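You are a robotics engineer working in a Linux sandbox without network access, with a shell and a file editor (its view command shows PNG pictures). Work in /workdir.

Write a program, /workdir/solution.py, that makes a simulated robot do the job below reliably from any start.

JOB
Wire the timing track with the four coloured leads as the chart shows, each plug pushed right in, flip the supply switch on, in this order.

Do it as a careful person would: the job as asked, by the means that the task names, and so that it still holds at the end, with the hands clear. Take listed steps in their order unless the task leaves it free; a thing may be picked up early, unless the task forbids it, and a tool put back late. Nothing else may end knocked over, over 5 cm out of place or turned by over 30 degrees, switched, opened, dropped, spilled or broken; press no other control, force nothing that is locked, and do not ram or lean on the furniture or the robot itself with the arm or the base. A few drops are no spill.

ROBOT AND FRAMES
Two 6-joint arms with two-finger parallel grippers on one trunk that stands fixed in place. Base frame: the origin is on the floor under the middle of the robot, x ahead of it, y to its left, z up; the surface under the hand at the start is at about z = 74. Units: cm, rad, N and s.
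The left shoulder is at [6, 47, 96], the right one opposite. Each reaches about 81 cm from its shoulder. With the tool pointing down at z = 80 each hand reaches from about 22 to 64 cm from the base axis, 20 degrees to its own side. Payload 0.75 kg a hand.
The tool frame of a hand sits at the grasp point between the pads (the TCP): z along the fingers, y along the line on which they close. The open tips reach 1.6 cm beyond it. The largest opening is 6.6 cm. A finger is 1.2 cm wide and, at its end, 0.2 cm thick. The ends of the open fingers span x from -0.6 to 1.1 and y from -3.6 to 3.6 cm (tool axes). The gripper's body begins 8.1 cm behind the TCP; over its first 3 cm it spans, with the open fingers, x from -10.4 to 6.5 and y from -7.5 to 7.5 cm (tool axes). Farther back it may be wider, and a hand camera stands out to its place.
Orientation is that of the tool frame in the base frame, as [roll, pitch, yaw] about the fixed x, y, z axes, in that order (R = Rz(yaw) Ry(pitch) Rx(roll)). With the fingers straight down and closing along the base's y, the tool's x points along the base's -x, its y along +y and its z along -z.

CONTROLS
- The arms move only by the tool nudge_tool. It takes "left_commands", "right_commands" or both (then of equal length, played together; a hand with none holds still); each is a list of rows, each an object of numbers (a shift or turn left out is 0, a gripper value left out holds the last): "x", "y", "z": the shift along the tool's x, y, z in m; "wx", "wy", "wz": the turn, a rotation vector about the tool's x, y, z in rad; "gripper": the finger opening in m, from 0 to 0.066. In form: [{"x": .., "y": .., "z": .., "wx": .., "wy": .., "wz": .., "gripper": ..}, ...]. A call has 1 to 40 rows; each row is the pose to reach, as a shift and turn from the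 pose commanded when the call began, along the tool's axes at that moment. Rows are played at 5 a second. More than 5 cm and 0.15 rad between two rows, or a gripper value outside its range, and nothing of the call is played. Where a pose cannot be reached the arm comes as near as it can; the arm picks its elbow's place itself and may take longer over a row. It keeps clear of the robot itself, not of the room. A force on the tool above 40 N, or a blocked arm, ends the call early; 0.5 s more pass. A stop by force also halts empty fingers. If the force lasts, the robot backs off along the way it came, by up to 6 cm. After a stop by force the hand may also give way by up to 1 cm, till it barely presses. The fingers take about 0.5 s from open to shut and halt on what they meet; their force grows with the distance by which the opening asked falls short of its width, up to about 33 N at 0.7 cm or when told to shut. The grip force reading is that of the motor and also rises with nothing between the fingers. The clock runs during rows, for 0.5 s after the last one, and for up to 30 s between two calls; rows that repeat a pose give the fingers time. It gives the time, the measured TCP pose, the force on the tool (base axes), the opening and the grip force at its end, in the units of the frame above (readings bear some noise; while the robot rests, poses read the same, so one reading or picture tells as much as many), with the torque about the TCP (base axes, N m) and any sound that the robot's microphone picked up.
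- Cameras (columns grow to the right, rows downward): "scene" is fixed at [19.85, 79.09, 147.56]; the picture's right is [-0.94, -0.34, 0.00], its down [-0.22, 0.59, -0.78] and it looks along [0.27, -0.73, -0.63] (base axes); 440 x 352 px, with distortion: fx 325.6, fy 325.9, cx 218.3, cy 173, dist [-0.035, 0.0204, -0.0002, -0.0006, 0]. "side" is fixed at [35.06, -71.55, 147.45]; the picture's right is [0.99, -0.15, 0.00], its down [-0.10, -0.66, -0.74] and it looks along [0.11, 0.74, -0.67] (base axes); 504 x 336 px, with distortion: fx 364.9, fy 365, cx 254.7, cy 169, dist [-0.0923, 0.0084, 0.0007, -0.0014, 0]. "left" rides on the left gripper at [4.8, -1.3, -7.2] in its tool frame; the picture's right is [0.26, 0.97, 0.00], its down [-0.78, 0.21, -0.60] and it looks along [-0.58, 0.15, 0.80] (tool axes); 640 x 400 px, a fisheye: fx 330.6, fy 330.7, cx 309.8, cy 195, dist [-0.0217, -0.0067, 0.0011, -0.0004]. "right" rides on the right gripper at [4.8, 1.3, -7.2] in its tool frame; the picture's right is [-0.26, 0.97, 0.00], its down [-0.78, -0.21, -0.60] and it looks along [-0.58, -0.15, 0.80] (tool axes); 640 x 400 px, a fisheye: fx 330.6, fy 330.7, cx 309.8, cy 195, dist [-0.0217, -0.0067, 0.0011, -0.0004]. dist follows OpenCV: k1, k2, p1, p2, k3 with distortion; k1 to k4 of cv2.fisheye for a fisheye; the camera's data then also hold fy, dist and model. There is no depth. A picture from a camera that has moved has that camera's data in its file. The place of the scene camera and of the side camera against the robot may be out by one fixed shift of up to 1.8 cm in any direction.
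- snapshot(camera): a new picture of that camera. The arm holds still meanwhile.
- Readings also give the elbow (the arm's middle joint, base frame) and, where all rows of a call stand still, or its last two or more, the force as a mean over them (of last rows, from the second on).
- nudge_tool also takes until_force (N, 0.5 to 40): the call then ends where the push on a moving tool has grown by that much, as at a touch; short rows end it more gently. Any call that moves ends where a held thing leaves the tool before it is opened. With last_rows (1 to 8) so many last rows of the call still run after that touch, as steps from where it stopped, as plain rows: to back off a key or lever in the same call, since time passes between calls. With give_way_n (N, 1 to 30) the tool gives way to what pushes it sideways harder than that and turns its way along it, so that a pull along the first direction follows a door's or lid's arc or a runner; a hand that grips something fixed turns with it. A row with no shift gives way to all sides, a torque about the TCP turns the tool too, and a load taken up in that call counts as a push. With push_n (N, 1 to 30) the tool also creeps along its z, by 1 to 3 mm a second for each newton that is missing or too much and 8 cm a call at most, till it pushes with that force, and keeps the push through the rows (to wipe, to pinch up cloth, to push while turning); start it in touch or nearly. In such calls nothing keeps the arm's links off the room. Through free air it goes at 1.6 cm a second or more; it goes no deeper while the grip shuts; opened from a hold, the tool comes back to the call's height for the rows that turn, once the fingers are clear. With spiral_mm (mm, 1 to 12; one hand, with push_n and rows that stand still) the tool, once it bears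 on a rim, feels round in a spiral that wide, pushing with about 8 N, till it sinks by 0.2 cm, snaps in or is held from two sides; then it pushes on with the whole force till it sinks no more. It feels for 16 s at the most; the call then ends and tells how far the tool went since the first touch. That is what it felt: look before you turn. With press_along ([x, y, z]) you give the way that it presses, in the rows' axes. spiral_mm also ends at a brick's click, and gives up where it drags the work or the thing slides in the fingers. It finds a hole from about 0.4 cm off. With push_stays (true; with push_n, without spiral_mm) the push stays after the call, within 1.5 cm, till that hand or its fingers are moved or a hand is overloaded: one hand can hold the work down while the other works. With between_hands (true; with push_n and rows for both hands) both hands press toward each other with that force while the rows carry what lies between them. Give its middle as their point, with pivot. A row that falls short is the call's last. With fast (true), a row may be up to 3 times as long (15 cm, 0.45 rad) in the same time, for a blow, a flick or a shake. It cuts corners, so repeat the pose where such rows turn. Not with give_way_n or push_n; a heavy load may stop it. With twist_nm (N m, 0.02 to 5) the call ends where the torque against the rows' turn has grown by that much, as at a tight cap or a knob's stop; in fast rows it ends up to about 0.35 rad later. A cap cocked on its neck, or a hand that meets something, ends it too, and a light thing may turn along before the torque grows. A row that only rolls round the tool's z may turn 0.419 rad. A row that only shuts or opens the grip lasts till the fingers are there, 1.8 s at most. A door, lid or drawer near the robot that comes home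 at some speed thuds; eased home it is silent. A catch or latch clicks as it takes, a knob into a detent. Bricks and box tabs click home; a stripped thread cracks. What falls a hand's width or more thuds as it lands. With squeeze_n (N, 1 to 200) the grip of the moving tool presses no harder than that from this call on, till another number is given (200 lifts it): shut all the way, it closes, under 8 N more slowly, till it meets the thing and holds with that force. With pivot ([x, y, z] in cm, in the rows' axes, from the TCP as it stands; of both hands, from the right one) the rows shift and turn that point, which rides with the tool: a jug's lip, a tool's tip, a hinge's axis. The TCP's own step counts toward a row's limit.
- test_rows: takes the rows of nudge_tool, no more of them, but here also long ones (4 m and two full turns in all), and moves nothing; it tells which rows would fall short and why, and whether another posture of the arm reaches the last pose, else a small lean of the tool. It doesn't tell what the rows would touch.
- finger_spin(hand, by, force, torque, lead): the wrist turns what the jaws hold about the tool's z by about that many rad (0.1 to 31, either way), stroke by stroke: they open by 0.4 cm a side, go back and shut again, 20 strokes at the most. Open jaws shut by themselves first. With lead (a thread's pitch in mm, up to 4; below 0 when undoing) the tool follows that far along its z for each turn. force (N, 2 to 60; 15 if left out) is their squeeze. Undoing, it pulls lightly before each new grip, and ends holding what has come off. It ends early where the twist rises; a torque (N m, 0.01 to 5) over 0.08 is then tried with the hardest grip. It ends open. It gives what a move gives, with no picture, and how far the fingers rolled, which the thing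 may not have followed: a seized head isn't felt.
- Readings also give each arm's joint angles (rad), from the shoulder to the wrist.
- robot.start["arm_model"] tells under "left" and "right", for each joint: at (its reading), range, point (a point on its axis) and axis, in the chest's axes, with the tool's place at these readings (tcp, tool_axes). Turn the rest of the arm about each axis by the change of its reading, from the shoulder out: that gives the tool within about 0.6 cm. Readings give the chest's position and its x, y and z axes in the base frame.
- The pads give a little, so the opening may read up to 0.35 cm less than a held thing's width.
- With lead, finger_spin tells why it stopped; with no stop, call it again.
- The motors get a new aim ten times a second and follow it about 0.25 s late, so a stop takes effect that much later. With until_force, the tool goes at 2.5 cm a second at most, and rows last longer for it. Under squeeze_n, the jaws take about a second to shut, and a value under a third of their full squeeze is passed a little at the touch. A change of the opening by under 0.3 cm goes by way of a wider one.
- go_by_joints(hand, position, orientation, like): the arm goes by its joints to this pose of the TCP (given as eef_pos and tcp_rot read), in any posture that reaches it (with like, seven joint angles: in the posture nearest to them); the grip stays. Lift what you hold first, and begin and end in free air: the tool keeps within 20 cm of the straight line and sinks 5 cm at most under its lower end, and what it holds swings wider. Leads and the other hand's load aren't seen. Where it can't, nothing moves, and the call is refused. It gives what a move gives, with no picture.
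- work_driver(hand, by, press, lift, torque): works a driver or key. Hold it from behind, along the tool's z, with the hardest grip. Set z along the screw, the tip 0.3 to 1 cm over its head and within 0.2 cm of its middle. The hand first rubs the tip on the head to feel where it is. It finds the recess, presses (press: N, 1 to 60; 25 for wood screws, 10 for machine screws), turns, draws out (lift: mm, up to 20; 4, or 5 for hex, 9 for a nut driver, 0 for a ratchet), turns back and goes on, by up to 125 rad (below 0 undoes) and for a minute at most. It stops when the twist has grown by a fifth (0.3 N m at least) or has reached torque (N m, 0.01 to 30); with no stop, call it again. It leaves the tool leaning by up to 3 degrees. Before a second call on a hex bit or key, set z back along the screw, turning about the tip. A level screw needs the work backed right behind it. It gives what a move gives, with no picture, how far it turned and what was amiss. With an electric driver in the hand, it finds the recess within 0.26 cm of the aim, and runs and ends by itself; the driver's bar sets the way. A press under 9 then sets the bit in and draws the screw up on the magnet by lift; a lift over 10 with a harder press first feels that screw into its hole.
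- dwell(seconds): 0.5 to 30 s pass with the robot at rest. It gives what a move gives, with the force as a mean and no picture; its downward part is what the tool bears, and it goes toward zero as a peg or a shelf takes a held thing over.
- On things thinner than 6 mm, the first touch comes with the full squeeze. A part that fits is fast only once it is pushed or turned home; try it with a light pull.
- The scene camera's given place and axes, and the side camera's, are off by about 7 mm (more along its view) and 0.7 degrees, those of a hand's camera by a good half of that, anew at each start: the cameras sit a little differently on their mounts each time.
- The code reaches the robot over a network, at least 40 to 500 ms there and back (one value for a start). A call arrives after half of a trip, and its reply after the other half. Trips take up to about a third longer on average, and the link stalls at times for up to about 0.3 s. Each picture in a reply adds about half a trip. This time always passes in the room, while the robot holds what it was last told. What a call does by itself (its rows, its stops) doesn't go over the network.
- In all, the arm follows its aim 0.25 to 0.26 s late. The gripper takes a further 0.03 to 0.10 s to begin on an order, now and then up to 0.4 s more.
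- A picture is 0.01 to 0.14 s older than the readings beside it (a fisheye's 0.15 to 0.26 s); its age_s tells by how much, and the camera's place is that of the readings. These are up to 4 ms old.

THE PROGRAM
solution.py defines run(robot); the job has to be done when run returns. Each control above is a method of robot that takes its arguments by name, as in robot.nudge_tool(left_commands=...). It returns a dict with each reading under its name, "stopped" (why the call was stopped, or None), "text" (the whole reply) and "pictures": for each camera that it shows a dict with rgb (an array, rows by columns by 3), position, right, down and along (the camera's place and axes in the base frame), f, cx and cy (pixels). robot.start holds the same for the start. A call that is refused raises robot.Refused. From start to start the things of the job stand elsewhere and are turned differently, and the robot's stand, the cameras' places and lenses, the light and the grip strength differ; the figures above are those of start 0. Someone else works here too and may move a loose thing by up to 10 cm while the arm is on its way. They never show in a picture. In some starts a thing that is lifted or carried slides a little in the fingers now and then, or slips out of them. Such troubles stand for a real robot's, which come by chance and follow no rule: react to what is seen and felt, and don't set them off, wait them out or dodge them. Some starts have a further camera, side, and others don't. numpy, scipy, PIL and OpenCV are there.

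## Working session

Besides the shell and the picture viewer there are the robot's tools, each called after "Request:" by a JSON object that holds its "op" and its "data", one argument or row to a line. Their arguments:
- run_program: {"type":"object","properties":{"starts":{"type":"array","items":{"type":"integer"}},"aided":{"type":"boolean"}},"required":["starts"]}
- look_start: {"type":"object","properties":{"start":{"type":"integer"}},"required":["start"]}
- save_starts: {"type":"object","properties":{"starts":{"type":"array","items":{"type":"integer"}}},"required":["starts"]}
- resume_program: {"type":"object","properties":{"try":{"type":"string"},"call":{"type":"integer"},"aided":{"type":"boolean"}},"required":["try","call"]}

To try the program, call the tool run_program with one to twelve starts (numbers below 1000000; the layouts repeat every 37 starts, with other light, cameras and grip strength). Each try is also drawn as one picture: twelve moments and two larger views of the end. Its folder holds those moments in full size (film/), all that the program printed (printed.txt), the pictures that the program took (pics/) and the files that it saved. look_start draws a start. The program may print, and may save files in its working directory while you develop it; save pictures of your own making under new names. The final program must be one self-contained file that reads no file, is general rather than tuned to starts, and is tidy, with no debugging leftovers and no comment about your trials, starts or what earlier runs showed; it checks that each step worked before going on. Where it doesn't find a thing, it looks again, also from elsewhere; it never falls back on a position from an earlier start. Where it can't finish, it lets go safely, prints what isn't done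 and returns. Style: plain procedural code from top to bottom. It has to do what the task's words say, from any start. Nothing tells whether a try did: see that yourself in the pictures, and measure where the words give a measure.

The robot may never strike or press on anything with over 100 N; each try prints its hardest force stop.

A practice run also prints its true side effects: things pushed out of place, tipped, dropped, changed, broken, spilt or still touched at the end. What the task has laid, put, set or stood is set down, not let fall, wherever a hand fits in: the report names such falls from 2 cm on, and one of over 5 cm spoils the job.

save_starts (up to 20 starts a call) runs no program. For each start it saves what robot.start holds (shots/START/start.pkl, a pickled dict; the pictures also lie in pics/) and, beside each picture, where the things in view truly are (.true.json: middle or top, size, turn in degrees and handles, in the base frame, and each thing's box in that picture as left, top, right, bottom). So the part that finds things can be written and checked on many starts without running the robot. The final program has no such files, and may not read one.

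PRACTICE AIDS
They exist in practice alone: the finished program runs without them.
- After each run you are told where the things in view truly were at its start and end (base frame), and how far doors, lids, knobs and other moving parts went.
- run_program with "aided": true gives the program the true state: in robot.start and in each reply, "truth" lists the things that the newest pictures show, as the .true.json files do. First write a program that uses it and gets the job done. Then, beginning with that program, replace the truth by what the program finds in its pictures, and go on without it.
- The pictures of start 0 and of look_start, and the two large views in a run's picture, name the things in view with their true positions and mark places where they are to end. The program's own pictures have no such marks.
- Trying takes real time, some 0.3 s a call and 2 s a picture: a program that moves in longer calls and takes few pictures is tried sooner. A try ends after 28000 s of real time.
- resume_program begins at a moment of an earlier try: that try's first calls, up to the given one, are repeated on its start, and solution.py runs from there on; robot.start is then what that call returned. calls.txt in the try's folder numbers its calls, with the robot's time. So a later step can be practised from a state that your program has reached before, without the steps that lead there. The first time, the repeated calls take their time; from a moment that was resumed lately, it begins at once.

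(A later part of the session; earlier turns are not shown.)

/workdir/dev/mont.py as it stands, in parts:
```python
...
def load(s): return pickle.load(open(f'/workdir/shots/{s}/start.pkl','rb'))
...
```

View /workdir/view/a.png

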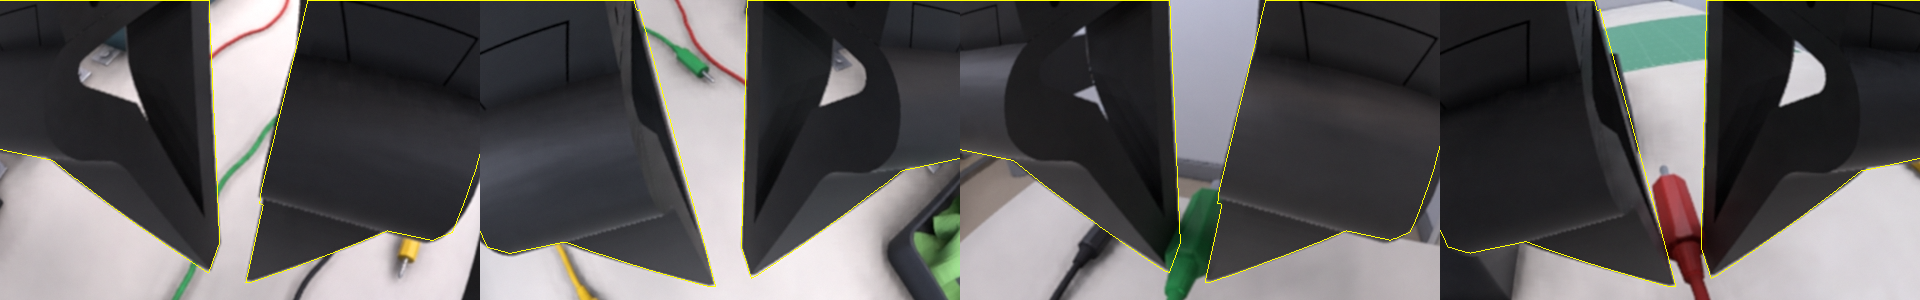

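```bash
cd /workdir; ls; ls dev src runs; cat dev/build.sh; wc -l src/*
```

```text
dev
pics
runs
shots
solution.py
src
start0
view
dev:
ba.pkl
ba.py
build.sh
cam.py
errfit.py
exp_base.py
fing.pkl
fing.py
fing2.py
fing3.py
font.py
kin.py
lib.py
mont.py
mosaic.pkl
mosaic.py
show.py
t1.py

runs:
003_start0
004_start0
005_start0
006_start0
007_start0

src:
a_model.py
b_arm.py
c_see.py
#!/bin/bash
# build.sh [tail files...]: lib.py = the program; solution.py = program + tails
cd /workdir; cat src/*.py > dev/lib.py; cat dev/lib.py > solution.py
for f in "$@"; do cat dev/$f >> solution.py; done
  170 src/a_model.py
  165 src/b_arm.py
  303 src/c_see.py
  638 total
```

```bash
cd /workdir; cat src/a_model.py; cat src/b_arm.py
```

```text
"""Wire the timing track as its chart shows, then switch the supply on.

Places are in cm, in the frame of the track's row of boxes: the origin lies on the table under
the supply's socket, x runs into the boxes, y along them to the left and z up. The hand cameras
find this frame from the print on the boxes, which also calibrates the arms as they work.
A plug's frame sits in the middle of its body's front face, with x along the pin.
"""
from types import SimpleNamespace

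import cv2
import numpy as np
from numpy.linalg import inv, norm
from scipy import ndimage
from scipy.spatial.transform import Rotation

# ---------------------------------------------------------------- the things of the job

# Boxes: x of the front, y of the middle, width, height.
BOXES = {
    "START": (1.5, 50.4, 5.4, 7.3),
    "SPLIT": (1.5, 39.0, 5.4, 7.3),
    "timer": (0.0, 20.69, 19.6, 7.6),
    "supply": (0.0, 0.0, 8.7, 6.8),
    "FINISH": (1.5, -14.25, 5.4, 7.3),
}
# Sockets: box, y, radius of the hole.
SOCKETS = {
    "START": ("START", 50.4, 0.2),
    "SPLIT": ("SPLIT", 39.0, 0.2),
    "1": ("timer", 27.81, 0.2),
    "2": ("timer", 23.06, 0.2),
    "3": ("timer", 18.32, 0.2),
    "DC IN": ("timer", 13.57, 0.3),
    "DC OUT": ("supply", 0.0, 0.3),
    "FINISH": ("FINISH", -14.25, 0.2),
}
SOCKET_Z = 3.8
# Print on the fronts: box, text, y of its middle, z of its base line, height of a capital.
LABELS = [
    ("START", "START", 50.41, 5.82, 0.985),
    ("SPLIT", "SPLIT", 39.0, 5.76, 1.121),
    ("timer", "Skelvane", 25.39, 6.04, 1.098),
    ("timer", "LAP", 19.5, 6.04, 1.083),
    ("timer", "TIMER", 15.05, 6.04, 1.083),
    ("timer", "1", 27.81, 1.09, 1.15),
    ("timer", "2", 23.07, 1.09, 1.13),
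    ("timer", "3", 18.32, 1.09, 1.13),
    ("timer", "DC IN", 13.58, 1.245, 0.835),
    ("supply", "12 V SUPPLY", 0.01, 5.425, 0.82),
    ("supply", "DC OUT", 0.01, 1.355, 0.586),
    ("FINISH", "FINISH", -14.23, 5.83, 0.971),
]
# The print's letters, 40 units high: width, and the strokes' middle lines.
GLYPHS = {
    " ": (16, ""),
    "1": (32, "8,32 18,37 17,3|8,3 26,3"),
    "2": (32, "6,32 12,37 21,37 26,32 24,24 8,9 5,3 26,3"),
    "3": (32, "6,32 11,37 21,37 26,30 21,23 15,21 22,19 26,12 23,5 13,3 6,8"),
    "A": (42, "6,3 21,39 36,3|12,14 30,13"),
    "C": (42, "35,31 31,36 21,37 10,34 6,20 10,7 21,2 31,5 35,10"),
    "D": (42, "8,3 8,37 24,36 33,31 36,18 32,7 20,3 8,3"),
    "E": (39, "32,37 8,36 8,3 33,3|8,20 30,20"),
    "F": (36, "8,3 8,36 30,37|8,18 29,18"),
    "H": (42, "8,3 8,37|34,2 34,37|7,21 35,21"),
    "I": (16, "8,3 8,37"),
    "L": (36, "8,37 8,3 30,3"),
    "M": (48, "7,3 9,38 24,4 39,38 41,3"),
    "N": (42, "7,3 8,38 33,2 34,37"),
    "O": (45, "22,38 10,33 6,19 10,7 22,2 34,6 40,19 35,33 22,38"),
    "P": (39, "8,3 8,37 26,36 33,32 32,22 26,17 8,17"),
    "R": (42, "8,3 8,36 26,37 34,33 35,26 29,19 8,18|24,18 35,2"),
    "S": (39, "31,33 26,37 16,37 10,35 7,29 10,24 31,17 33,11 30,5 22,2 13,3 6,8"),
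    "T": (36, "4,37 31,37|18,37 18,3"),
    "U": (42, "8,37 8,11 12,5 21,2 29,5 34,10 34,37"),
    "V": (39, "6,37 20,1 34,37"),
    "Y": (39, "6,38 19,17 32,38|20,19 19,3"),
    "a": (32, "8,25 16,29 24,25 26,4 29,3|24,17 7,14 6,5 13,2 24,8"),
    "e": (32, "6,16 27,17 23,26 16,28 9,25 5,16 9,5 17,2 24,5"),
    "k": (32, "8,38 7,3|24,27 9,12|17,17 26,3"),
    "l": (16, "8,38 8,3"),
    "n": (36, "8,28 8,3|9,23 19,28 26,27 28,21 28,3"),
    "v": (32, "5,27 16,1 27,28"),
}
KERNING = {"TA": -5, "LY": -6}
PRINT_SCALE = 25  # pixels a cm in the drawings of the fronts

PLUG_RADIUS, BODY_LENGTH, SLEEVE_LENGTH = 0.6, 3.0, 0.9
# Pins: length, radius.
PINS = {"green": (1.4, 0.175), "yellow": (1.4, 0.175), "red": (1.4, 0.175), "black": (0.95, 0.275)}

# ---------------------------------------------------------------- the robot's hands

MOVING_JOINTS = [0, 1, 3, 4, 5, 6]
# Points of a finger in tool axes, with y counted outward from half the opening.
FINGER_TIP = np.array([0.49, 0.0, 1.55])
FINGER_EDGES = np.array([
    [[-1.78, 0.47, -3.2], [-0.05, 0.0, 1.55]],
    [[-0.05, 0.0, 1.55], [1.03, 0.0, 1.55]],
    [[0.9, 0.24, 1.59], [1.59, 1.65, -1.78]],
])
FINGER_PARTS = [
    np.array([[-0.05, 0.0, 1.55], [1.03, 0.0, 1.55], [-0.05, 0.15, 1.55], [1.0, 0.15, 1.55],
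              [-2.45, 0.65, -5.05], [-2.45, 2.7, -5.05], [2.2, 0.52, -3.75], [2.1, 2.45, -3.75]]),
    np.array([[x, y, z] for y in (0.62, 2.8) for x, z in (
        (2.2, -3.75), (2.85, -4.55), (2.98, -5.0), (2.85, -5.5), (2.2, -8.0), (-2.45, -8.0), (-2.45, -5.05))]),
]


class GiveUp(Exception):
    """A step can't be done."""


# ---------------------------------------------------------------- poses

def turn(vector):
    return cv2.Rodrigues(np.asarray(vector, float))[0]


def rigid(position=(0, 0, 0), rotation=(0, 0, 0)):
    """A 4 x 4 pose from a position and a rotation vector or matrix."""
    pose = np.eye(4)
    pose[:3, :3] = turn(rotation) if np.ndim(rotation) == 1 else Rotation.from_matrix(rotation).as_matrix()
    pose[:3, 3] = position
    return pose


def carry(pose, points):
    return np.asarray(points, float) @ pose[:3, :3].T + pose[:3, 3]


def nudged(pose, step):
    """The pose shifted by step[:3] and turned about its own origin by step[3:], in the outer axes."""
    out = pose.copy()
    out[:3, 3] += step[:3]
    if len(step) > 3:
        out[:3, :3] = turn(step[3:]) @ pose[:3, :3]
    return out


def step_between(start, end):
    return np.r_[end[:3, 3] - start[:3, 3], Rotation.from_matrix(end[:3, :3] @ start[:3, :3].T).as_rotvec()]


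def cross_matrix(v):
    return np.cross(np.eye(3), v)


def wrapped(angle):
    return (angle + np.pi) % (2 * np.pi) - np.pi


def tool_pose(tip, yaw=0.0, tilt=0.0, roll=0.0):
    """The tool with the fingertips at tip, facing along yaw, the fingers tilted ahead and rolled about that way."""
    axes = turn([0, 0, yaw]) @ turn([roll, 0, 0]) @ turn([0, np.pi - tilt, 0])
    return rigid(tip - axes @ FINGER_TIP, axes)


def facing(tool):
    return np.arctan2(-tool[1, 0], -tool[0, 0])


def heading(plug):
    return np.arctan2(plug[1, 0], plug[0, 0])


def socket_place(name):
    box, y, _ = SOCKETS[name]
    return np.array([BOXES[box][0], y, SOCKET_Z])


# ---------------------------------------------------------------- arms

OFFSET_SPREAD = np.radians([1.2, 1.0, 1.2, 3.0, 3.0, 4.0])
PLAY_SPREAD = np.array([0.2, 0.2, 0.2, 0.01, 0.01, 0.01])


def set_up(robot):
    """All that is known about the robot and the table.

    cell.state holds the place and turn of the boxes in the base frame and, for each arm, the offsets
    of its joint readings and the play that is left over at the tool; cell.cov is its covariance.
    """
    cell = SimpleNamespace(robot=robot, hands=[], state=np.zeros(28), fronts=draw_fronts())
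    cell.cov = np.diag(np.r_[2.0, 2.0, 0.7, 0.02, OFFSET_SPREAD, PLAY_SPREAD, OFFSET_SPREAD, PLAY_SPREAD] ** 2)
    chest = rigid(robot.start["chest position"], np.transpose(robot.start["chest axes"]))
    for name, side, slot in (("left", 1, 4), ("right", -1, 16)):
        model = robot.start["arm_model"][name]
        at, limits, points, axes = (np.array(model[key])[MOVING_JOINTS] for key in ("at", "range", "point", "axis"))
        cell.hands.append(SimpleNamespace(
            name=name, side=side, offsets=slice(slot, slot + 6), play=slice(slot + 6, slot + 12),
            at=at, limits=limits, points=carry(chest, points),
            axes=axes / norm(axes, axis=1)[:, None] @ chest[:3, :3].T,
            home=chest @ rigid(model["tcp"], np.transpose(model["tool_axes"])), read=None, load=None))
    take_readings(cell, robot.start)
    for hand in cell.hands:
        hand.aim = hand.read
        hand.mount = inv(hand.read) @ given_pose(robot.start["pictures"][hand.name])
    return cell


def take_readings(cell, reply):
    """Notes the readings. What is known of an arm's play fades as the arm moves."""
    for hand in cell.hands:
        turned = Rotation.from_euler("xyz", reply[hand.name + "_tcp_rot"]).as_matrix()
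        read = rigid(reply[hand.name + "_eef_pos"], turned)
        if hand.read is not None:
            step = step_between(hand.read, read)
            kept = np.exp(-norm(step[:3]) / 30 - norm(step[3:]))
            cell.state[hand.play] *= kept
            cell.cov[hand.play] *= kept
            cell.cov[:, hand.play] *= kept
            cell.cov[hand.play, hand.play] += (1 - kept ** 2) * np.diag(PLAY_SPREAD ** 2)
        hand.read = read
        hand.joints = np.array(reply[hand.name + "_joint angles"])[MOVING_JOINTS]
        hand.width = reply[hand.name + "_gripper_width"]
        hand.force = np.array(reply[hand.name + "_contact_force"])


def forward(hand, joints):
    """The tool's pose in the base frame at these joint angles, and the joints' axes and points."""
    rotation, shift, axes, points = np.eye(3), np.zeros(3), [], []
    for axis, point, angle in zip(hand.axes, hand.points, joints - hand.at):
        axes.append(rotation @ axis)
        points.append(rotation @ point + shift)
        rotation = rotation @ turn(axis * angle)
        shift = points[-1] - rotation @ point
    pose = rigid(shift)
    pose[:3, :3] = rotation
    return pose @ hand.home, np.array(axes), np.array(points)


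def solve_joints(hand, pose, joints):
    """The joint angles nearest to the given ones for a pose in the base frame, or None."""
    for _ in range(40):
        now, axes, points = forward(hand, joints)
        weight = np.array([1, 1, 1, 20, 20, 20])
        error = step_between(now, pose) * weight
        if norm(error) < 1e-3:
            return joints
        jacobian = np.c_[np.cross(axes, now[:3, 3] - points), axes].T * weight[:, None]
        step = np.linalg.solve(jacobian.T @ jacobian + 0.05 * np.eye(6), jacobian.T @ error)
        joints = joints + step * min(1.0, 0.35 / abs(step).max())
    return None


def boxes_in_base(state):
    return rigid(state[:3], [0, 0, state[3]])


def true_tool(cell, hand, state=None):
    """Where the tool truly is."""
    state = cell.state if state is None else state
    pose = forward(hand, hand.joints + state[hand.offsets])[0] @ inv(forward(hand, hand.joints)[0]) @ hand.read
    return nudged(inv(boxes_in_base(state)) @ pose, state[hand.play])


def posture(cell, hand, tool):
    """The joint readings, elbow up and wrist bent down, at which the tool truly has this pose, or None."""
    pose = boxes_in_base(cell.state) @ nudged(tool, -cell.state[hand.play])
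    reach = pose[:3, 3] - hand.points[1]
    seed = np.array([-hand.side * np.arctan2(reach[1], reach[0]), 0.6, 1.7, 0.0, 0.85, 0.0])
    start, axes, _ = forward(hand, seed)
    seed[5] = wrapped(facing(pose) - facing(start)) * np.sign(axes[5, 2])
    joints = solve_joints(hand, pose, seed)
    return None if joints is None else wrapped(joints - cell.state[hand.offsets])


def ease(cell, hand, tool):
    """How far (rad) the arm is from a joint's stop, a straight elbow or a straight wrist; below 0 it's too near."""
    joints = posture(cell, hand, tool)
    if joints is None:
        return -1.0
    to_stop = np.minimum(joints - hand.limits[:, 0], hand.limits[:, 1] - joints).min()
    return min(to_stop - 0.05, (joints[2] - 0.5) / 2, joints[4] - 0.15, 1.9 - abs(joints[3]))


def aim_for(cell, hand, tool):
    """The pose to command for a true one."""
    joints = posture(cell, hand, tool)
    return boxes_in_base(cell.state) @ tool if joints is None else forward(hand, joints)[0]


def play(cell, hand, aims, opening=None, **options):
    """Commands these poses in turn."""
    for first in range(0, len(aims), 40):
        rows = []
        for aim in aims[first:first + 40]:
            step = step_between(np.eye(4), inv(hand.aim) @ aim) / [100, 100, 100, 1, 1, 1]
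            rows.append(dict(zip(("x", "y", "z", "wx", "wy", "wz"), map(float, step))))
            if opening is not None:
                rows[-1]["gripper"] = min(float(opening) / 100, 0.066)
        reply = cell.robot.nudge_tool(**{hand.name + "_commands": rows}, **options)
        hand.aim = aim
        take_readings(cell, reply)
        if reply["stopped"]:
            hand.aim = hand.read
            break
    return reply


def line(start, end, stride=3.0, swing=None):
    """Poses on the straight way between two, turning about the vertical by swing (else the short way)."""
    if swing is None:
        swing = wrapped(facing(end) - facing(start))
    rest = step_between(start, nudged(end, [0, 0, 0, 0, 0, -swing]))
    count = int(np.ceil(max(norm(rest[:3]) / stride, (abs(swing) + norm(rest[3:])) / 0.14, 1)))
    return [nudged(nudged(start, rest * part), [0, 0, 0, 0, 0, swing * part])
            for part in np.arange(1, count + 1) / count]


def move(cell, hand, *tools, stride=3.0, opening=None, rest=1, **options):
    """Goes through these true poses on straight lines, turning the way that the wrist allows."""
    aims, joints = [hand.aim], hand.joints
    for tool in tools:
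        aim, goal = aim_for(cell, hand, tool), posture(cell, hand, tool)
        swing = wrapped(facing(aim) - facing(aims[-1]))
        if goal is not None:
            by_joints = forward(hand, (joints + goal) / 2)[1][:, 2] @ (goal - joints)
            swing = by_joints + wrapped(swing - by_joints)
            joints = goal
        aims += line(aims[-1], aim, stride, swing)
    return play(cell, hand, aims[1:] + aims[-1:] * rest, opening, **options)


def correct(cell, hand, step, stride=0.5, rest=1, **options):
    """Changes the commanded pose by a small shift and turn, given in the boxes' axes."""
    axes = boxes_in_base(cell.state)[:3, :3]
    aims = line(hand.aim, nudged(hand.aim, (np.reshape(step, (-1, 3)) @ axes.T).ravel()), stride)
    return play(cell, hand, aims + aims[-1:] * rest, **options)


def set_opening(cell, hand, opening):
    return play(cell, hand, [hand.aim] * 3, opening)
```

```bash
cd /workdir; cat src/c_see.py; cat dev/t1.py; cat dev/exp_base.py; cat dev/show.py; cat dev/mont.py
```

```text
# ---------------------------------------------------------------- pictures

def given_pose(picture):
    return rigid(picture["position"], np.transpose([picture["right"], picture["down"], picture["along"]]))


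def project(view, points, pose=None):
    """Pixels of points, seen from the view's own pose or another."""
    x, y, z = np.moveaxis(carry(inv(view.pose if pose is None else pose), points), -1, 0)
    lens = view.lens
    k = lens.get("dist", np.zeros(5))
    if lens.get("model") == "fisheye":
        radius = np.hypot(x, y) + 1e-9
        angle = np.arctan2(radius, z)
        square = np.minimum(angle, 1.5) ** 2
        scale = angle * (1 + square * (k[0] + square * (k[1] + square * (k[2] + square * k[3])))) / radius
    else:
        z = np.maximum(z, 1e-3)
        square = np.minimum((x * x + y * y) / z ** 2, 1.5)
        scale = (1 + square * (k[0] + square * (k[1] + square * k[4]))) / z
    return np.stack([lens["f"] * scale * x + lens["cx"], lens.get("fy", lens["f"]) * scale * y + lens["cy"]], -1)


def sample(image, pixels, outside=0):
    """The image's values at pixels, given as rows by columns by 2."""
    pixels = np.clip(pixels, -1e4, 1e4).astype(np.float32)
    return cv2.remap(image.astype(np.float32, copy=False), pixels, None, cv2.INTER_LINEAR, borderValue=outside)


def shadow(view, solids, pose=None, margin=0):
    """The mask of the pixels that convex solids, given by their corners, cover."""
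    mask = np.zeros(view.grey.shape, np.uint8)
    for corners in solids:
        parts = np.linspace(0, 0.5, 4)[:, None, None, None]
        points = corners[None, :, None] * parts + corners[None, None] * (1 - parts)
        pixels = np.clip(project(view, points.reshape(-1, 3), pose), -2000, 2000)
        cv2.fillConvexPoly(mask, cv2.convexHull(np.round(pixels * 8).astype(np.int32)), 1, shift=3)
    return grown(mask, margin)


def grown(mask, margin):
    disc = cv2.getStructuringElement(cv2.MORPH_ELLIPSE, (2 * margin + 1, 2 * margin + 1))
    return cv2.dilate(mask.astype(np.uint8), disc) > 0


def finger_points(points, side, width):
    return (points + [0, width / 2, 0]) * [1, side, 1]


def make_view(picture, pose):
    rgb = picture["rgb"].astype(np.float32)
    lens = {key: value for key, value in picture.items() if key != "rgb"}
    return SimpleNamespace(rgb=rgb, grey=cv2.cvtColor(rgb, cv2.COLOR_RGB2GRAY), lens=lens, pose=pose)


def look(cell, hand):
    """A new picture of the hand's camera, with the pixels that its nearer finger and both fingers hide."""
    picture = cell.robot.snapshot(camera=hand.name)["pictures"][hand.name]
    view = make_view(picture, true_tool(cell, hand) @ hand.mount)
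    mask_fingers(view, hand)
    return view


def mask_fingers(view, hand):
    near, far = (shadow(view, [finger_points(part, side, hand.width) for part in FINGER_PARTS], hand.mount, 2)
                 for side in (-hand.side, hand.side))
    rows, columns = np.indices(view.grey.shape)
    rim = np.hypot(columns - view.lens["cx"], rows - view.lens["cy"]) > 0.98 * view.lens["f"]
    view.near_finger, view.hidden = near, near | far | rim


def find_edges(image, pixels, normals, reach):
    """Along each normal: how far away the image falls most steeply, and how steeply (per pixel).

    In a colour image, the fall is that from the colour at the inner end to the one at the outer end.
    """
    steps = np.arange(-reach - 1, reach + 1.01, 0.25)
    profiles = sample(image, pixels[:, None] + steps[:, None] * normals[:, None])
    if profiles.ndim == 3:
        contrast = profiles[:, :4].mean(1) - profiles[:, -4:].mean(1)
        profiles = np.einsum("nsc,nc->ns", profiles, contrast / (norm(contrast, axis=1)[:, None] + 1e-6))
    fall = -4 * ndimage.gaussian_filter1d(profiles, 2.5, axis=1, order=1, mode="nearest")[:, 3:-3]
    best = fall.argmax(1)
    inside = (best > 0) & (best < fall.shape[1] - 1)
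    return steps[3:-3][best], fall.max(1) * inside


def fit_edges(pixels_at, guess, spread, found, normals, weights, tolerance):
    """The parameters, near zero within spread, that lay pixels_at(parameters) on the edges found."""
    for _ in range(4):
        pixels = pixels_at(guess)
        misses = ((found - pixels) * normals).sum(1)
        jacobian = np.stack([((pixels_at(guess + 1e-4 * unit) - pixels) * normals).sum(1) / 1e-4
                             for unit in np.eye(len(guess))], 1)
        trust = weights / (tolerance ** 2 * (1 + (misses / tolerance) ** 2 / 2) ** 2)
        information = jacobian.T * trust @ jacobian + np.diag(spread ** -2.0)
        guess = guess + np.linalg.solve(information, jacobian.T @ (trust * misses) - guess / spread ** 2)
    return guess, misses


def calibrate_mount(hand, view):
    """Finds how the camera sits on the hand from the outline of the open fingers. Tells whether that worked."""
    points, ahead = [], []
    for side in (1, -1):
        for (start, end), count in zip(finger_points(FINGER_EDGES, side, hand.width), (16, 5, 16)):
            points.append(np.linspace(start, end, count + 2)[1:-1])
            ahead.append(points[-1] + 1e-3 * side * (end - start))
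    points, ahead = np.vstack(points), np.vstack(ahead)

    def pixels_at(step, where=points):
        return project(view, where, nudged(hand.mount, step))

    def normals_at(step):
        along = pixels_at(step, ahead) - pixels_at(step)
        return along[:, ::-1] * [1, -1] / norm(along, axis=1)[:, None]

    soft = cv2.GaussianBlur(np.minimum(view.grey, 140), (0, 0), 2)
    shifts = np.mgrid[-1:1.01:0.125, -1:1.01:0.125, -1.2:1.21:0.2].reshape(3, -1).T
    pixels, normals = project(view, points - shifts[:, None], hand.mount), normals_at(np.zeros(6))
    contrast = sample(soft, pixels + 4 * normals) - sample(soft, pixels - 4 * normals)
    step = np.r_[shifts[contrast.mean(1).argmax()], 0, 0, 0]
    spread = np.array([0.4, 0.4, 0.4, 0.004, 0.004, 0.004])
    for reach in (7, 3, 2):
        pixels, normals = pixels_at(step), normals_at(step)
        away, steepness = find_edges(-view.grey, pixels, normals, reach)
        step, misses = fit_edges(pixels_at, step, spread, pixels + away[:, None] * normals, normals,
                                 steepness > 6, reach / 4)
    if np.mean((steepness > 6) & (abs(misses) < 0.8)) < 0.75:
        return False
    hand.mount = nudged(hand.mount, step)
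    return True


# ---------------------------------------------------------------- finding the boxes

def lay_out(text):
    """The letters of a text as lists of strokes, about the middle of its base line, one unit high."""
    letters, x = [], 0
    for index, letter in enumerate(text):
        width, strokes = GLYPHS[letter]
        if strokes:
            letters.append([np.array([point.split(",") for point in stroke.split()], float) + [x, 0]
                            for stroke in strokes.split("|")])
        x += width + KERNING.get(text[index:index + 2], 0)
    return [[(stroke - [x / 2, 0]) / 40 for stroke in strokes] for strokes in letters]


def draw_fronts():
    """For each box a drawing of its front, and the marks on it (letters and sockets) to look for."""
    fronts, fine, border = [], 4 * PRINT_SCALE, 3.0
    for box, (x, middle, width, height) in BOXES.items():
        corner = np.array([middle + width / 2 + border, height + border])
        size = np.round(np.array([width + 2 * border, height + 2 * border]) * PRINT_SCALE).astype(int)
        ink = np.zeros(4 * size[::-1], np.uint8)
        marks = []
        for _, text, y, z, tall in (label for label in LABELS if label[0] == box):
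            for strokes in lay_out(text):
                strokes = [stroke * [-tall, tall] + [y, z] for stroke in strokes]
                lines = [np.round(((corner - stroke) * fine + 1.5) * 8).astype(np.int32) for stroke in strokes]
                cv2.polylines(ink, lines, False, 255, round(0.18 * tall * fine), shift=3)
                ends = np.vstack(strokes)
                marks.append((np.r_[x, (ends.min(0) + ends.max(0)) / 2], None))
        drawing = ink.astype(np.float32) / 255
        z, y = corner[::-1, None, None] - (np.indices(drawing.shape) - 1.5) / fine
        for name, (owner, place, radius) in SOCKETS.items():
            if owner == box:
                distance = np.hypot(y - place, z - SOCKET_Z)
                ring, hole = (0.1, -0.5) if box in ("timer", "supply") else (0.45, -0.1)
                drawing[distance < radius + 0.11] = ring
                drawing[distance < radius] = hole
                marks.append((socket_place(name), name))
        plain = (abs(y - middle) < width / 2 - 0.25) & (z > 0.3) & (z < height - 0.2)
        fronts.append(SimpleNamespace(
            corner=np.r_[x, corner], marks=marks, plain=plain[::4, ::4],
            drawing=cv2.resize(drawing, None, fx=0.25, fy=0.25, interpolation=cv2.INTER_AREA)))
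    return fronts


def match_mark(view, hidden, front, place, socket, doubt):
    """Looks for a mark as far around its place as the doubt about the camera's pose asks.

    Gives its shift on the front, the noise of that, and how the shift depends on the camera's pose.
    """
    ray = place - view.pose[:3, 3]
    grain = norm(ray) / view.lens["f"] * np.hypot(1, ray[1:] / ray[0])
    if ray[0] < 0.45 * norm(ray) or grain.max() > (0.12 if socket else 0.17):
        return None
    jacobian = np.c_[-ray[1:] / ray[0], np.eye(2)] @ np.c_[-np.eye(3), cross_matrix(ray)]
    search = np.clip(3.5 * np.sqrt(np.diag(jacobian @ doubt @ jacobian.T).max()), 0.25, 7.0)
    if socket and search > 1.5:
        return None
    half = [0.56, 0.56] if socket else [np.clip(1.5 * search, 0.64, 2.0), 0.8]
    (wide, tall), reach = np.round(np.array(half) * PRINT_SCALE).astype(int), int(search * PRINT_SCALE)
    column, row = np.round((front.corner - place)[1:] * PRINT_SCALE).astype(int)
    skip = 2 if search > 1.5 else 1
    reach -= reach % skip
    rows, columns = np.mgrid[row - tall - reach:row + tall + reach + 1:skip,
                             column - wide - reach:column + wide + reach + 1:skip]
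    if not -100 < project(view, place)[0] < view.grey.shape[1] + 100:
        return None
    pixels = project(view, front.corner - np.dstack([0 * rows, columns, rows]) / PRINT_SCALE)
    seen = (sample(hidden, pixels, 1) < 0.01).astype(np.float32)
    if not seen.any():
        return None
    blur = np.maximum(0.9 * grain * PRINT_SCALE, skip - 0.4)
    window = np.s_[row - tall:row + tall + 1:skip, column - wide:column + wide + 1:skip]
    pattern = cv2.GaussianBlur(front.drawing, (0, 0), sigmaX=blur[0], sigmaY=blur[1])[window]
    scores = masked_correlation(sample(view.grey, pixels), seen, pattern, front.plain[window].astype(np.float32))
    v, u = np.unravel_index(scores.argmax(), scores.shape)
    near = scores[max(v - 1, 0):v + 2, max(u - 1, 0):u + 2]
    if scores[v, u] < 0.7 or near.shape != (3, 3) or near.min() == 0:
        return None
    mixed = (near[0, 2] + near[2, 0] - near[0, 0] - near[2, 2]) / 4
    bend = np.array([[2 * near[1, 1] - near[1, 0] - near[1, 2], mixed],
                     [mixed, 2 * near[1, 1] - near[0, 1] - near[2, 1]]])
    if np.linalg.eigvalsh(bend)[0] < 0.002:
        return None
    peak = np.array([u, v]) + np.linalg.solve(bend, [near[1, 2] - near[1, 0], near[2, 1] - near[0, 1]]) / 2
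    noise = np.diag((0.006 if socket else 0.015) ** 2 + (0.15 * grain) ** 2 + (0.02 * search) ** 2)
    noise += 0.15 * (1 - scores[v, u]) * inv(bend) * (skip / PRINT_SCALE) ** 2
    return SimpleNamespace(shift=(reach - peak * skip) / PRINT_SCALE, noise=noise, jacobian=jacobian,
                           score=scores[v, u], socket=socket, place=place)


def masked_correlation(image, seen, pattern, valid):
    """Normalised correlation over the pixels that count in both; 0 where too little of the pattern is seen."""
    def total(a, b):
        return cv2.matchTemplate(a * seen, b * valid, cv2.TM_CCORR).astype(float)

    image = image - image[seen > 0].mean()
    count = np.maximum(total(seen, valid), 1)
    image_sum, pattern_sum = total(image, valid), total(seen, pattern)
    image_power = total(image ** 2, valid) - image_sum ** 2 / count
    pattern_power = total(seen, pattern ** 2) - pattern_sum ** 2 / count
    product = total(image, pattern) - image_sum * pattern_sum / count
    enough = (pattern_power > 0.45 * valid.sum() * pattern[valid > 0].var()) & (image_power > 4 * count)
    return np.where(enough, product / np.sqrt(np.maximum(image_power * pattern_power, 1e-6)), 0)


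def consensus(matches, step, doubt):
    """The change of the camera's pose that most matches agree on, its covariance, and these matches."""
    best = (np.zeros(6), doubt, [])
    matches = sorted(matches, key=lambda match: -match.score)
    for seed in matches[:8]:
        mean, cov, agreed = np.zeros(6), doubt, []
        for match in [seed] + [other for other in matches if other is not seed]:
            surprise = match.shift + match.jacobian @ (step - mean)
            weight = inv(match.jacobian @ cov @ match.jacobian.T + match.noise)
            if surprise @ weight @ surprise < 16:
                gain = cov @ match.jacobian.T @ weight
                mean, cov = mean + gain @ surprise, cov - gain @ match.jacobian @ cov
                agreed.append(match)
        if sum(match.score ** 4 for match in agreed) > sum(match.score ** 4 for match in best[2]):
            best = (mean, cov, agreed)
    return best


def locate(cell, hand, view, covered=False):
    """Corrects the view's pose and the arm's calibration by the print in the picture. Gives the marks used."""
    expected = true_tool(cell, hand) @ hand.mount
    jacobian = np.stack([step_between(expected, true_tool(cell, hand, cell.state + 1e-4 * unit) @ hand.mount) / 1e-4
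                         for unit in np.eye(len(cell.state))], 1)
    doubt = left = jacobian @ cell.cov @ jacobian.T
    hidden, step = (view.hidden | covered).astype(np.float32), np.zeros(6)
    for attempt in range(4):
        view.pose = nudged(expected, step)
        matches = [match_mark(view, hidden, front, place, socket, left)
                   for front in cell.fronts for place, socket in front.marks]
        before = step
        step, left, agreed = consensus([match for match in matches if match], step, doubt)
        if not agreed or (attempt and norm((step - before) * [1, 1, 1, 15, 15, 15]) < 0.1):
            break
    if len(agreed) < (2 if np.trace(doubt[:3, :3]) < 0.3 else 5):
        view.pose = expected
        return []
    gain = cell.cov @ jacobian.T @ inv(doubt)
    cell.state += gain @ step
    cell.cov -= gain @ (doubt - left) @ gain.T
    cell.cov = (cell.cov + cell.cov.T) / 2
    view.pose = nudged(expected, step)
    cell.state[hand.play] += step_between(true_tool(cell, hand), view.pose @ inv(hand.mount))
    cell.cov[hand.play, hand.play] += np.diag((0.15 * PLAY_SPREAD) ** 2)
    return agreed


def find_timer(cell, pictures):
    """Sets the boxes' frame roughly, from the top of the teal timer in these pictures. Tells whether it's seen."""
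    table = 74.0
    _, middle, width, height = BOXES["timer"]
    x, y = np.mgrid[25:95:0.5, -60:60:0.5]
    votes = np.zeros(x.shape, np.float32)
    for picture in pictures:
        view = make_view(picture, given_pose(picture))
        red, green, blue = np.moveaxis(cv2.GaussianBlur(view.rgb, (0, 0), 1), -1, 0)
        teal = (np.minimum(green, blue) - red > 0.25 * green + 4) & (abs(blue - green) < 0.3 * green) & (blue > 0.92 * green)
        votes += sample(teal, project(view, np.dstack([x, y, 0 * x + table + height - 1.5])))
    fit = cv2.blur(votes, (int(2 * width), 16))
    fit -= cv2.blur(votes, (int(2 * width) + 16, 32))
    best = np.unravel_index(fit.argmax(), fit.shape)
    cell.state[:3] = x[best] - 4.2, y[best] - middle, table
    return fit[best] > 0.25


from lib import *; from mont import *; import json,time
np.set_printoptions(precision=2,suppress=True,linewidth=200)
o=[]
for s in range(37):
    st=load(s); cell=set_up(SimpleNamespace(start=st))
    sw=[t for c in st['pictures'] for t in json.load(open(f'../shots/{s}/pics/000_{c}.true.json'))['things'] if 'switch' in t['name']][0]['centre']
    ok=find_timer(cell,[p for c,p in st['pictures'].items() if c!='side'])
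    o.append([*(cell.state[:2]-[sw[0]-4.5,sw[1]]),ok,*[calibrate_mount(h,make_view(st['pictures'][h.name],None)) for h in cell.hands]])
o=np.array(o);print(o.mean(0),o.min(0),o.max(0))
st=load(0); cell=set_up(SimpleNamespace(start=st)); find_timer(cell,st['pictures'].values())
LL=[l for l in pickle.load(open('../runs/007_start0/log.pkl','rb')) if l[0]=='snap']
F=[l for l in LL if l[4]=='fing']
for h,l in zip(cell.hands,(F[0],F[6])): print(calibrate_mount(h,make_view(l[2]['pictures'][h.name],None)),h.mount[:3,3])
L=[l for l in LL if l[4]=='rig']; L=[L[i] for i in (14,12,18,31,37,0,5,7,22,24)]+[l for l in pickle.load(open('../runs/006_start0/log.pkl','rb')) if l[0]=='snap' and l[4] in('front','near','nearhi')]
ims=[]
for l in L:
    h=cell.hands[l[1]=='right']; take_readings(cell,l[3]); cell.robot.snapshot=lambda camera:l[2]
    t=time.time(); v=look(cell,h); T0=true_tool(cell,h); m=locate(cell,h,v); d=step_between(T0,true_tool(cell,h))
    print(l[1][0],len(m),[x.socket for x in m if x.socket],'%.2f'%np.mean([x.score for x in m]),d[:3],np.degrees(d[3:]),cell.state[:4],np.degrees(cell.state[h.offsets]).round(1),'%.1fs'%(time.time()-t))
    im=v.rgb.astype(np.uint8); im[v.hidden^ndimage.binary_erosion(v.hidden)]=(255,255,0)
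    for x in m: cv2.circle(im,tuple(np.round(project(v,x.place)).astype(int)),1,(255,0,0),-1)
    ims.append(im[::-1,::-1])
mont([ims[i] for i in (0,11,14)],3,'../view/a.png')
import numpy as np, pickle, time, os, cv2
from scipy.spatial.transform import Rotation as Rot
np.set_printoptions(precision=2,suppress=True,linewidth=200)
LOG=[]
cmd={}; last={}
def tool_rot(yaw,tilt):
    return Rot.from_euler('z',yaw).as_matrix()@Rot.from_euler('y',-tilt).as_matrix()@np.diag([-1.,1,-1])
def pose(h): 
    r=last['r']; return np.array(r[h+'_eef_pos']),Rot.from_euler('xyz',r[h+'_tcp_rot']).as_matrix()
def play(h,poses,grip=None,quiet=False,**kw):
    p0,R0=cmd[h]; rows=[]
    for p,R in poses:
        d=R0.T@(p-p0); w=Rot.from_matrix(R0.T@R).as_rotvec()
        row=dict(zip(('x','y','z','wx','wy','wz'),map(float,np.r_[d/100,w])))
        if grip is not None: row['gripper']=grip/100
        rows.append(row)
    r=RB.nudge_tool(**{h+'_commands':rows},**kw); last['r']=r
    cmd[h]=(p,R); pm,Rm=pose(h)
    if not quiet: print('move',h,p,'n',len(rows),'err',pm-p,np.degrees(Rot.from_matrix(Rm@R.T).as_rotvec()),'F',r[h+'_contact_force'],'w',r[h+'_gripper_width'],r['stopped'],'t',r['t'],[l for l in r['text'].split('\n') if not l.startswith(('left','right','t:','chest'))])
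    LOG.append(('move',h,p,R,r))
    return r
def move(h,p,R,grip=None,step=3.0,hold=1,**kw):
    p0,R0=cmd[h]; p=np.array(p,float)
    w=Rot.from_matrix(R0.T@R).as_rotvec()
    n=int(max(1,np.ceil(np.linalg.norm(p-p0)/step),np.ceil(np.linalg.norm(w)/0.12)))
    return play(h,[(p0+(p-p0)*i/n,R0@Rot.from_rotvec(w*i/n).as_matrix()) for i in list(range(1,n+1))+[n]*hold],grip,**kw)
def snap(c,tag=''):
    r=RB.snapshot(camera=c); LOG.append(('snap',c,r,last['r'],tag)); return r
def run(robot):
    global RB
    RB=robot; last['r']=robot.start
    for h in ('left','right'): cmd[h]=pose(h)
    try: main(robot)
    finally: pickle.dump(LOG,open('log.pkl','wb'))
import sys,glob
from mont import *
d=sorted(glob.glob('/workdir/runs/*'))[-1] if len(sys.argv)<2 or sys.argv[1]=='-' else glob.glob(f'/workdir/runs/{sys.argv[1]}*')[0]
L=[l for l in pickle.load(open(d+'/log.pkl','rb')) if l[0]=='snap']
if len(sys.argv)>2: L=eval('L['+sys.argv[2]+']')
S=[l[2]['pictures'][l[1]]['rgb'] for l in L]
S=[s[::-1,::-1] if l[1] in('left','right') else s for s,l in zip(S,L)]
if len(sys.argv)>3:
    x,y,w,h,k=eval(sys.argv[3]); S=[cv2.resize(s[y:y+h,x:x+w],None,fx=k,fy=k,interpolation=cv2.INTER_CUBIC) for s in S]
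mont(S,max(1,min(len(S),1950//S[0].shape[1])),'/workdir/view/a.png',[f'{i} {l[4]}' for i,l in enumerate(L)]); print(d,len(S))
import pickle,numpy as np,cv2,sys
def load(s): return pickle.load(open(f'/workdir/shots/{s}/start.pkl','rb'))
def mont(ims,cols,fn,labels=None):
    h=max(i.shape[0] for i in ims); w=max(i.shape[1] for i in ims)
    rows=(len(ims)+cols-1)//cols
    M=np.zeros((rows*h,cols*w,3),np.uint8)
    for k,i in enumerate(ims):
        if i.ndim==2: i=np.dstack([i]*3)
        i=np.ascontiguousarray(i).astype(np.uint8).copy()
        if labels is not None: cv2.putText(i,str(labels[k]),(4,16),0,0.55,(255,0,255),2)
        M[k//cols*h:k//cols*h+i.shape[0],k%cols*w:k%cols*w+i.shape[1]]=i
    cv2.imwrite(fn,M[...,::-1])
```

View /workdir/start0/pics/000_scene.png

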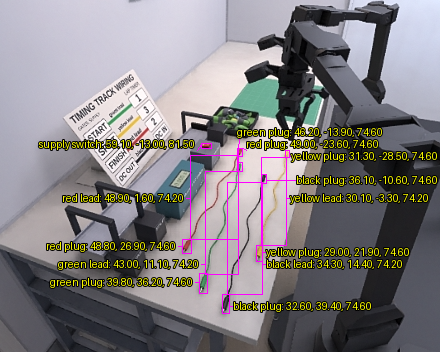

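```bash
cd /workdir/dev; python3 show.py 006 "0:12"; cat ../shots/0/pics/000_scene.true.json | python3 -c "
import json,sys
d=json.load(sys.stdin)
print({k:v for k,v in d.items() if k!='things'})
for t in d['things']: print(t)"
```

```text
/workdir/runs/006_start0 12
{'time_s': 0.0}
{'name': 'yellow lead', 'centre': [30.1, -3.3, 74.2], 'corners': [[29.1, 19.4, 74.6], [31.2, -25.9, 74.6], [31.2, -25.9, 74.6], [29.1, 19.4, 74.6]], 'top_z': 74.6, 'box': [261, 157, 286, 245]}
{'name': 'yellow plug', 'centre': [29.0, 21.9, 74.6], 'size': [1.3, 1.3, 5.3], 'yaw': 3.0, 'tilt': 90, 'foot_top_z': [73.8, 75.4], 'box': [256, 245, 262, 261]}
{'name': 'yellow plug', 'centre': [31.3, -28.5, 74.6], 'size': [1.3, 1.3, 5.3], 'yaw': 3.0, 'tilt': 90, 'foot_top_z': [73.8, 75.4], 'box': [285, 150, 289, 157]}
{'name': 'black lead', 'centre': [34.3, 14.4, 74.2], 'corners': [[32.7, 37.0, 74.6], [35.9, -8.2, 74.6], [35.9, -8.2, 74.6], [32.7, 37.0, 74.6]], 'top_z': 74.6, 'box': [227, 182, 262, 294]}
{'name': 'black plug', 'centre': [32.6, 39.4, 74.6], 'size': [1.3, 1.3, 4.8], 'yaw': 4.0, 'tilt': 90, 'foot_top_z': [73.8, 75.4], 'box': [222, 294, 229, 313]}
{'name': 'black plug', 'centre': [36.1, -10.6, 74.6], 'size': [1.3, 1.3, 4.8], 'yaw': 4.0, 'tilt': 90, 'foot_top_z': [73.8, 75.4], 'box': [261, 174, 266, 183]}
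{'name': 'red lead', 'centre': [48.9, 1.6, 74.2], 'corners': [[48.8, 24.3, 74.6], [49.0, -21.1, 74.6], [49.0, -21.1, 74.6], [48.8, 24.3, 74.6]], 'top_z': 74.6, 'box': [190, 155, 238, 239]}
{'name': 'red plug', 'centre': [48.8, 26.9, 74.6], 'size': [1.3, 1.3, 5.3], 'yaw': 0.0, 'tilt': 90, 'foot_top_z': [73.8, 75.4], 'box': [182, 239, 191, 253]}
{'name': 'red plug', 'centre': [49.0, -23.6, 74.6], 'size': [1.3, 1.3, 5.3], 'yaw': 0.0, 'tilt': 90, 'foot_top_z': [73.8, 75.4], 'box': [237, 148, 242, 156]}
{'name': 'green lead', 'centre': [43.0, 11.1, 74.2], 'corners': [[40.1, 33.6, 74.6], [45.9, -11.4, 74.6], [45.9, -11.4, 74.6], [40.1, 33.6, 74.6]], 'top_z': 74.6, 'box': [205, 171, 238, 274]}
{'name': 'green plug', 'centre': [39.8, 36.2, 74.6], 'size': [1.3, 1.3, 5.3], 'yaw': 7.0, 'tilt': 90, 'foot_top_z': [73.8, 75.4], 'box': [199, 273, 207, 293]}
{'name': 'green plug', 'centre': [46.2, -13.9, 74.6], 'size': [1.3, 1.3, 5.3], 'yaw': 7.0, 'tilt': 90, 'foot_top_z': [73.8, 75.4], 'box': [237, 162, 242, 171]}
{'name': 'supply switch', 'centre': [59.1, -13.0, 81.5], 'handles': [[59.1, -13.0, 81.9]], 'moves': 'turns', 'axis': [0.0, -1.0, 0.0], 'pivot': [59.0, -13.0, 81.2], 'now': -12.0, 'shut_open': [-12.0, 12.0], 'box': [201, 143, 211, 148]}
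```

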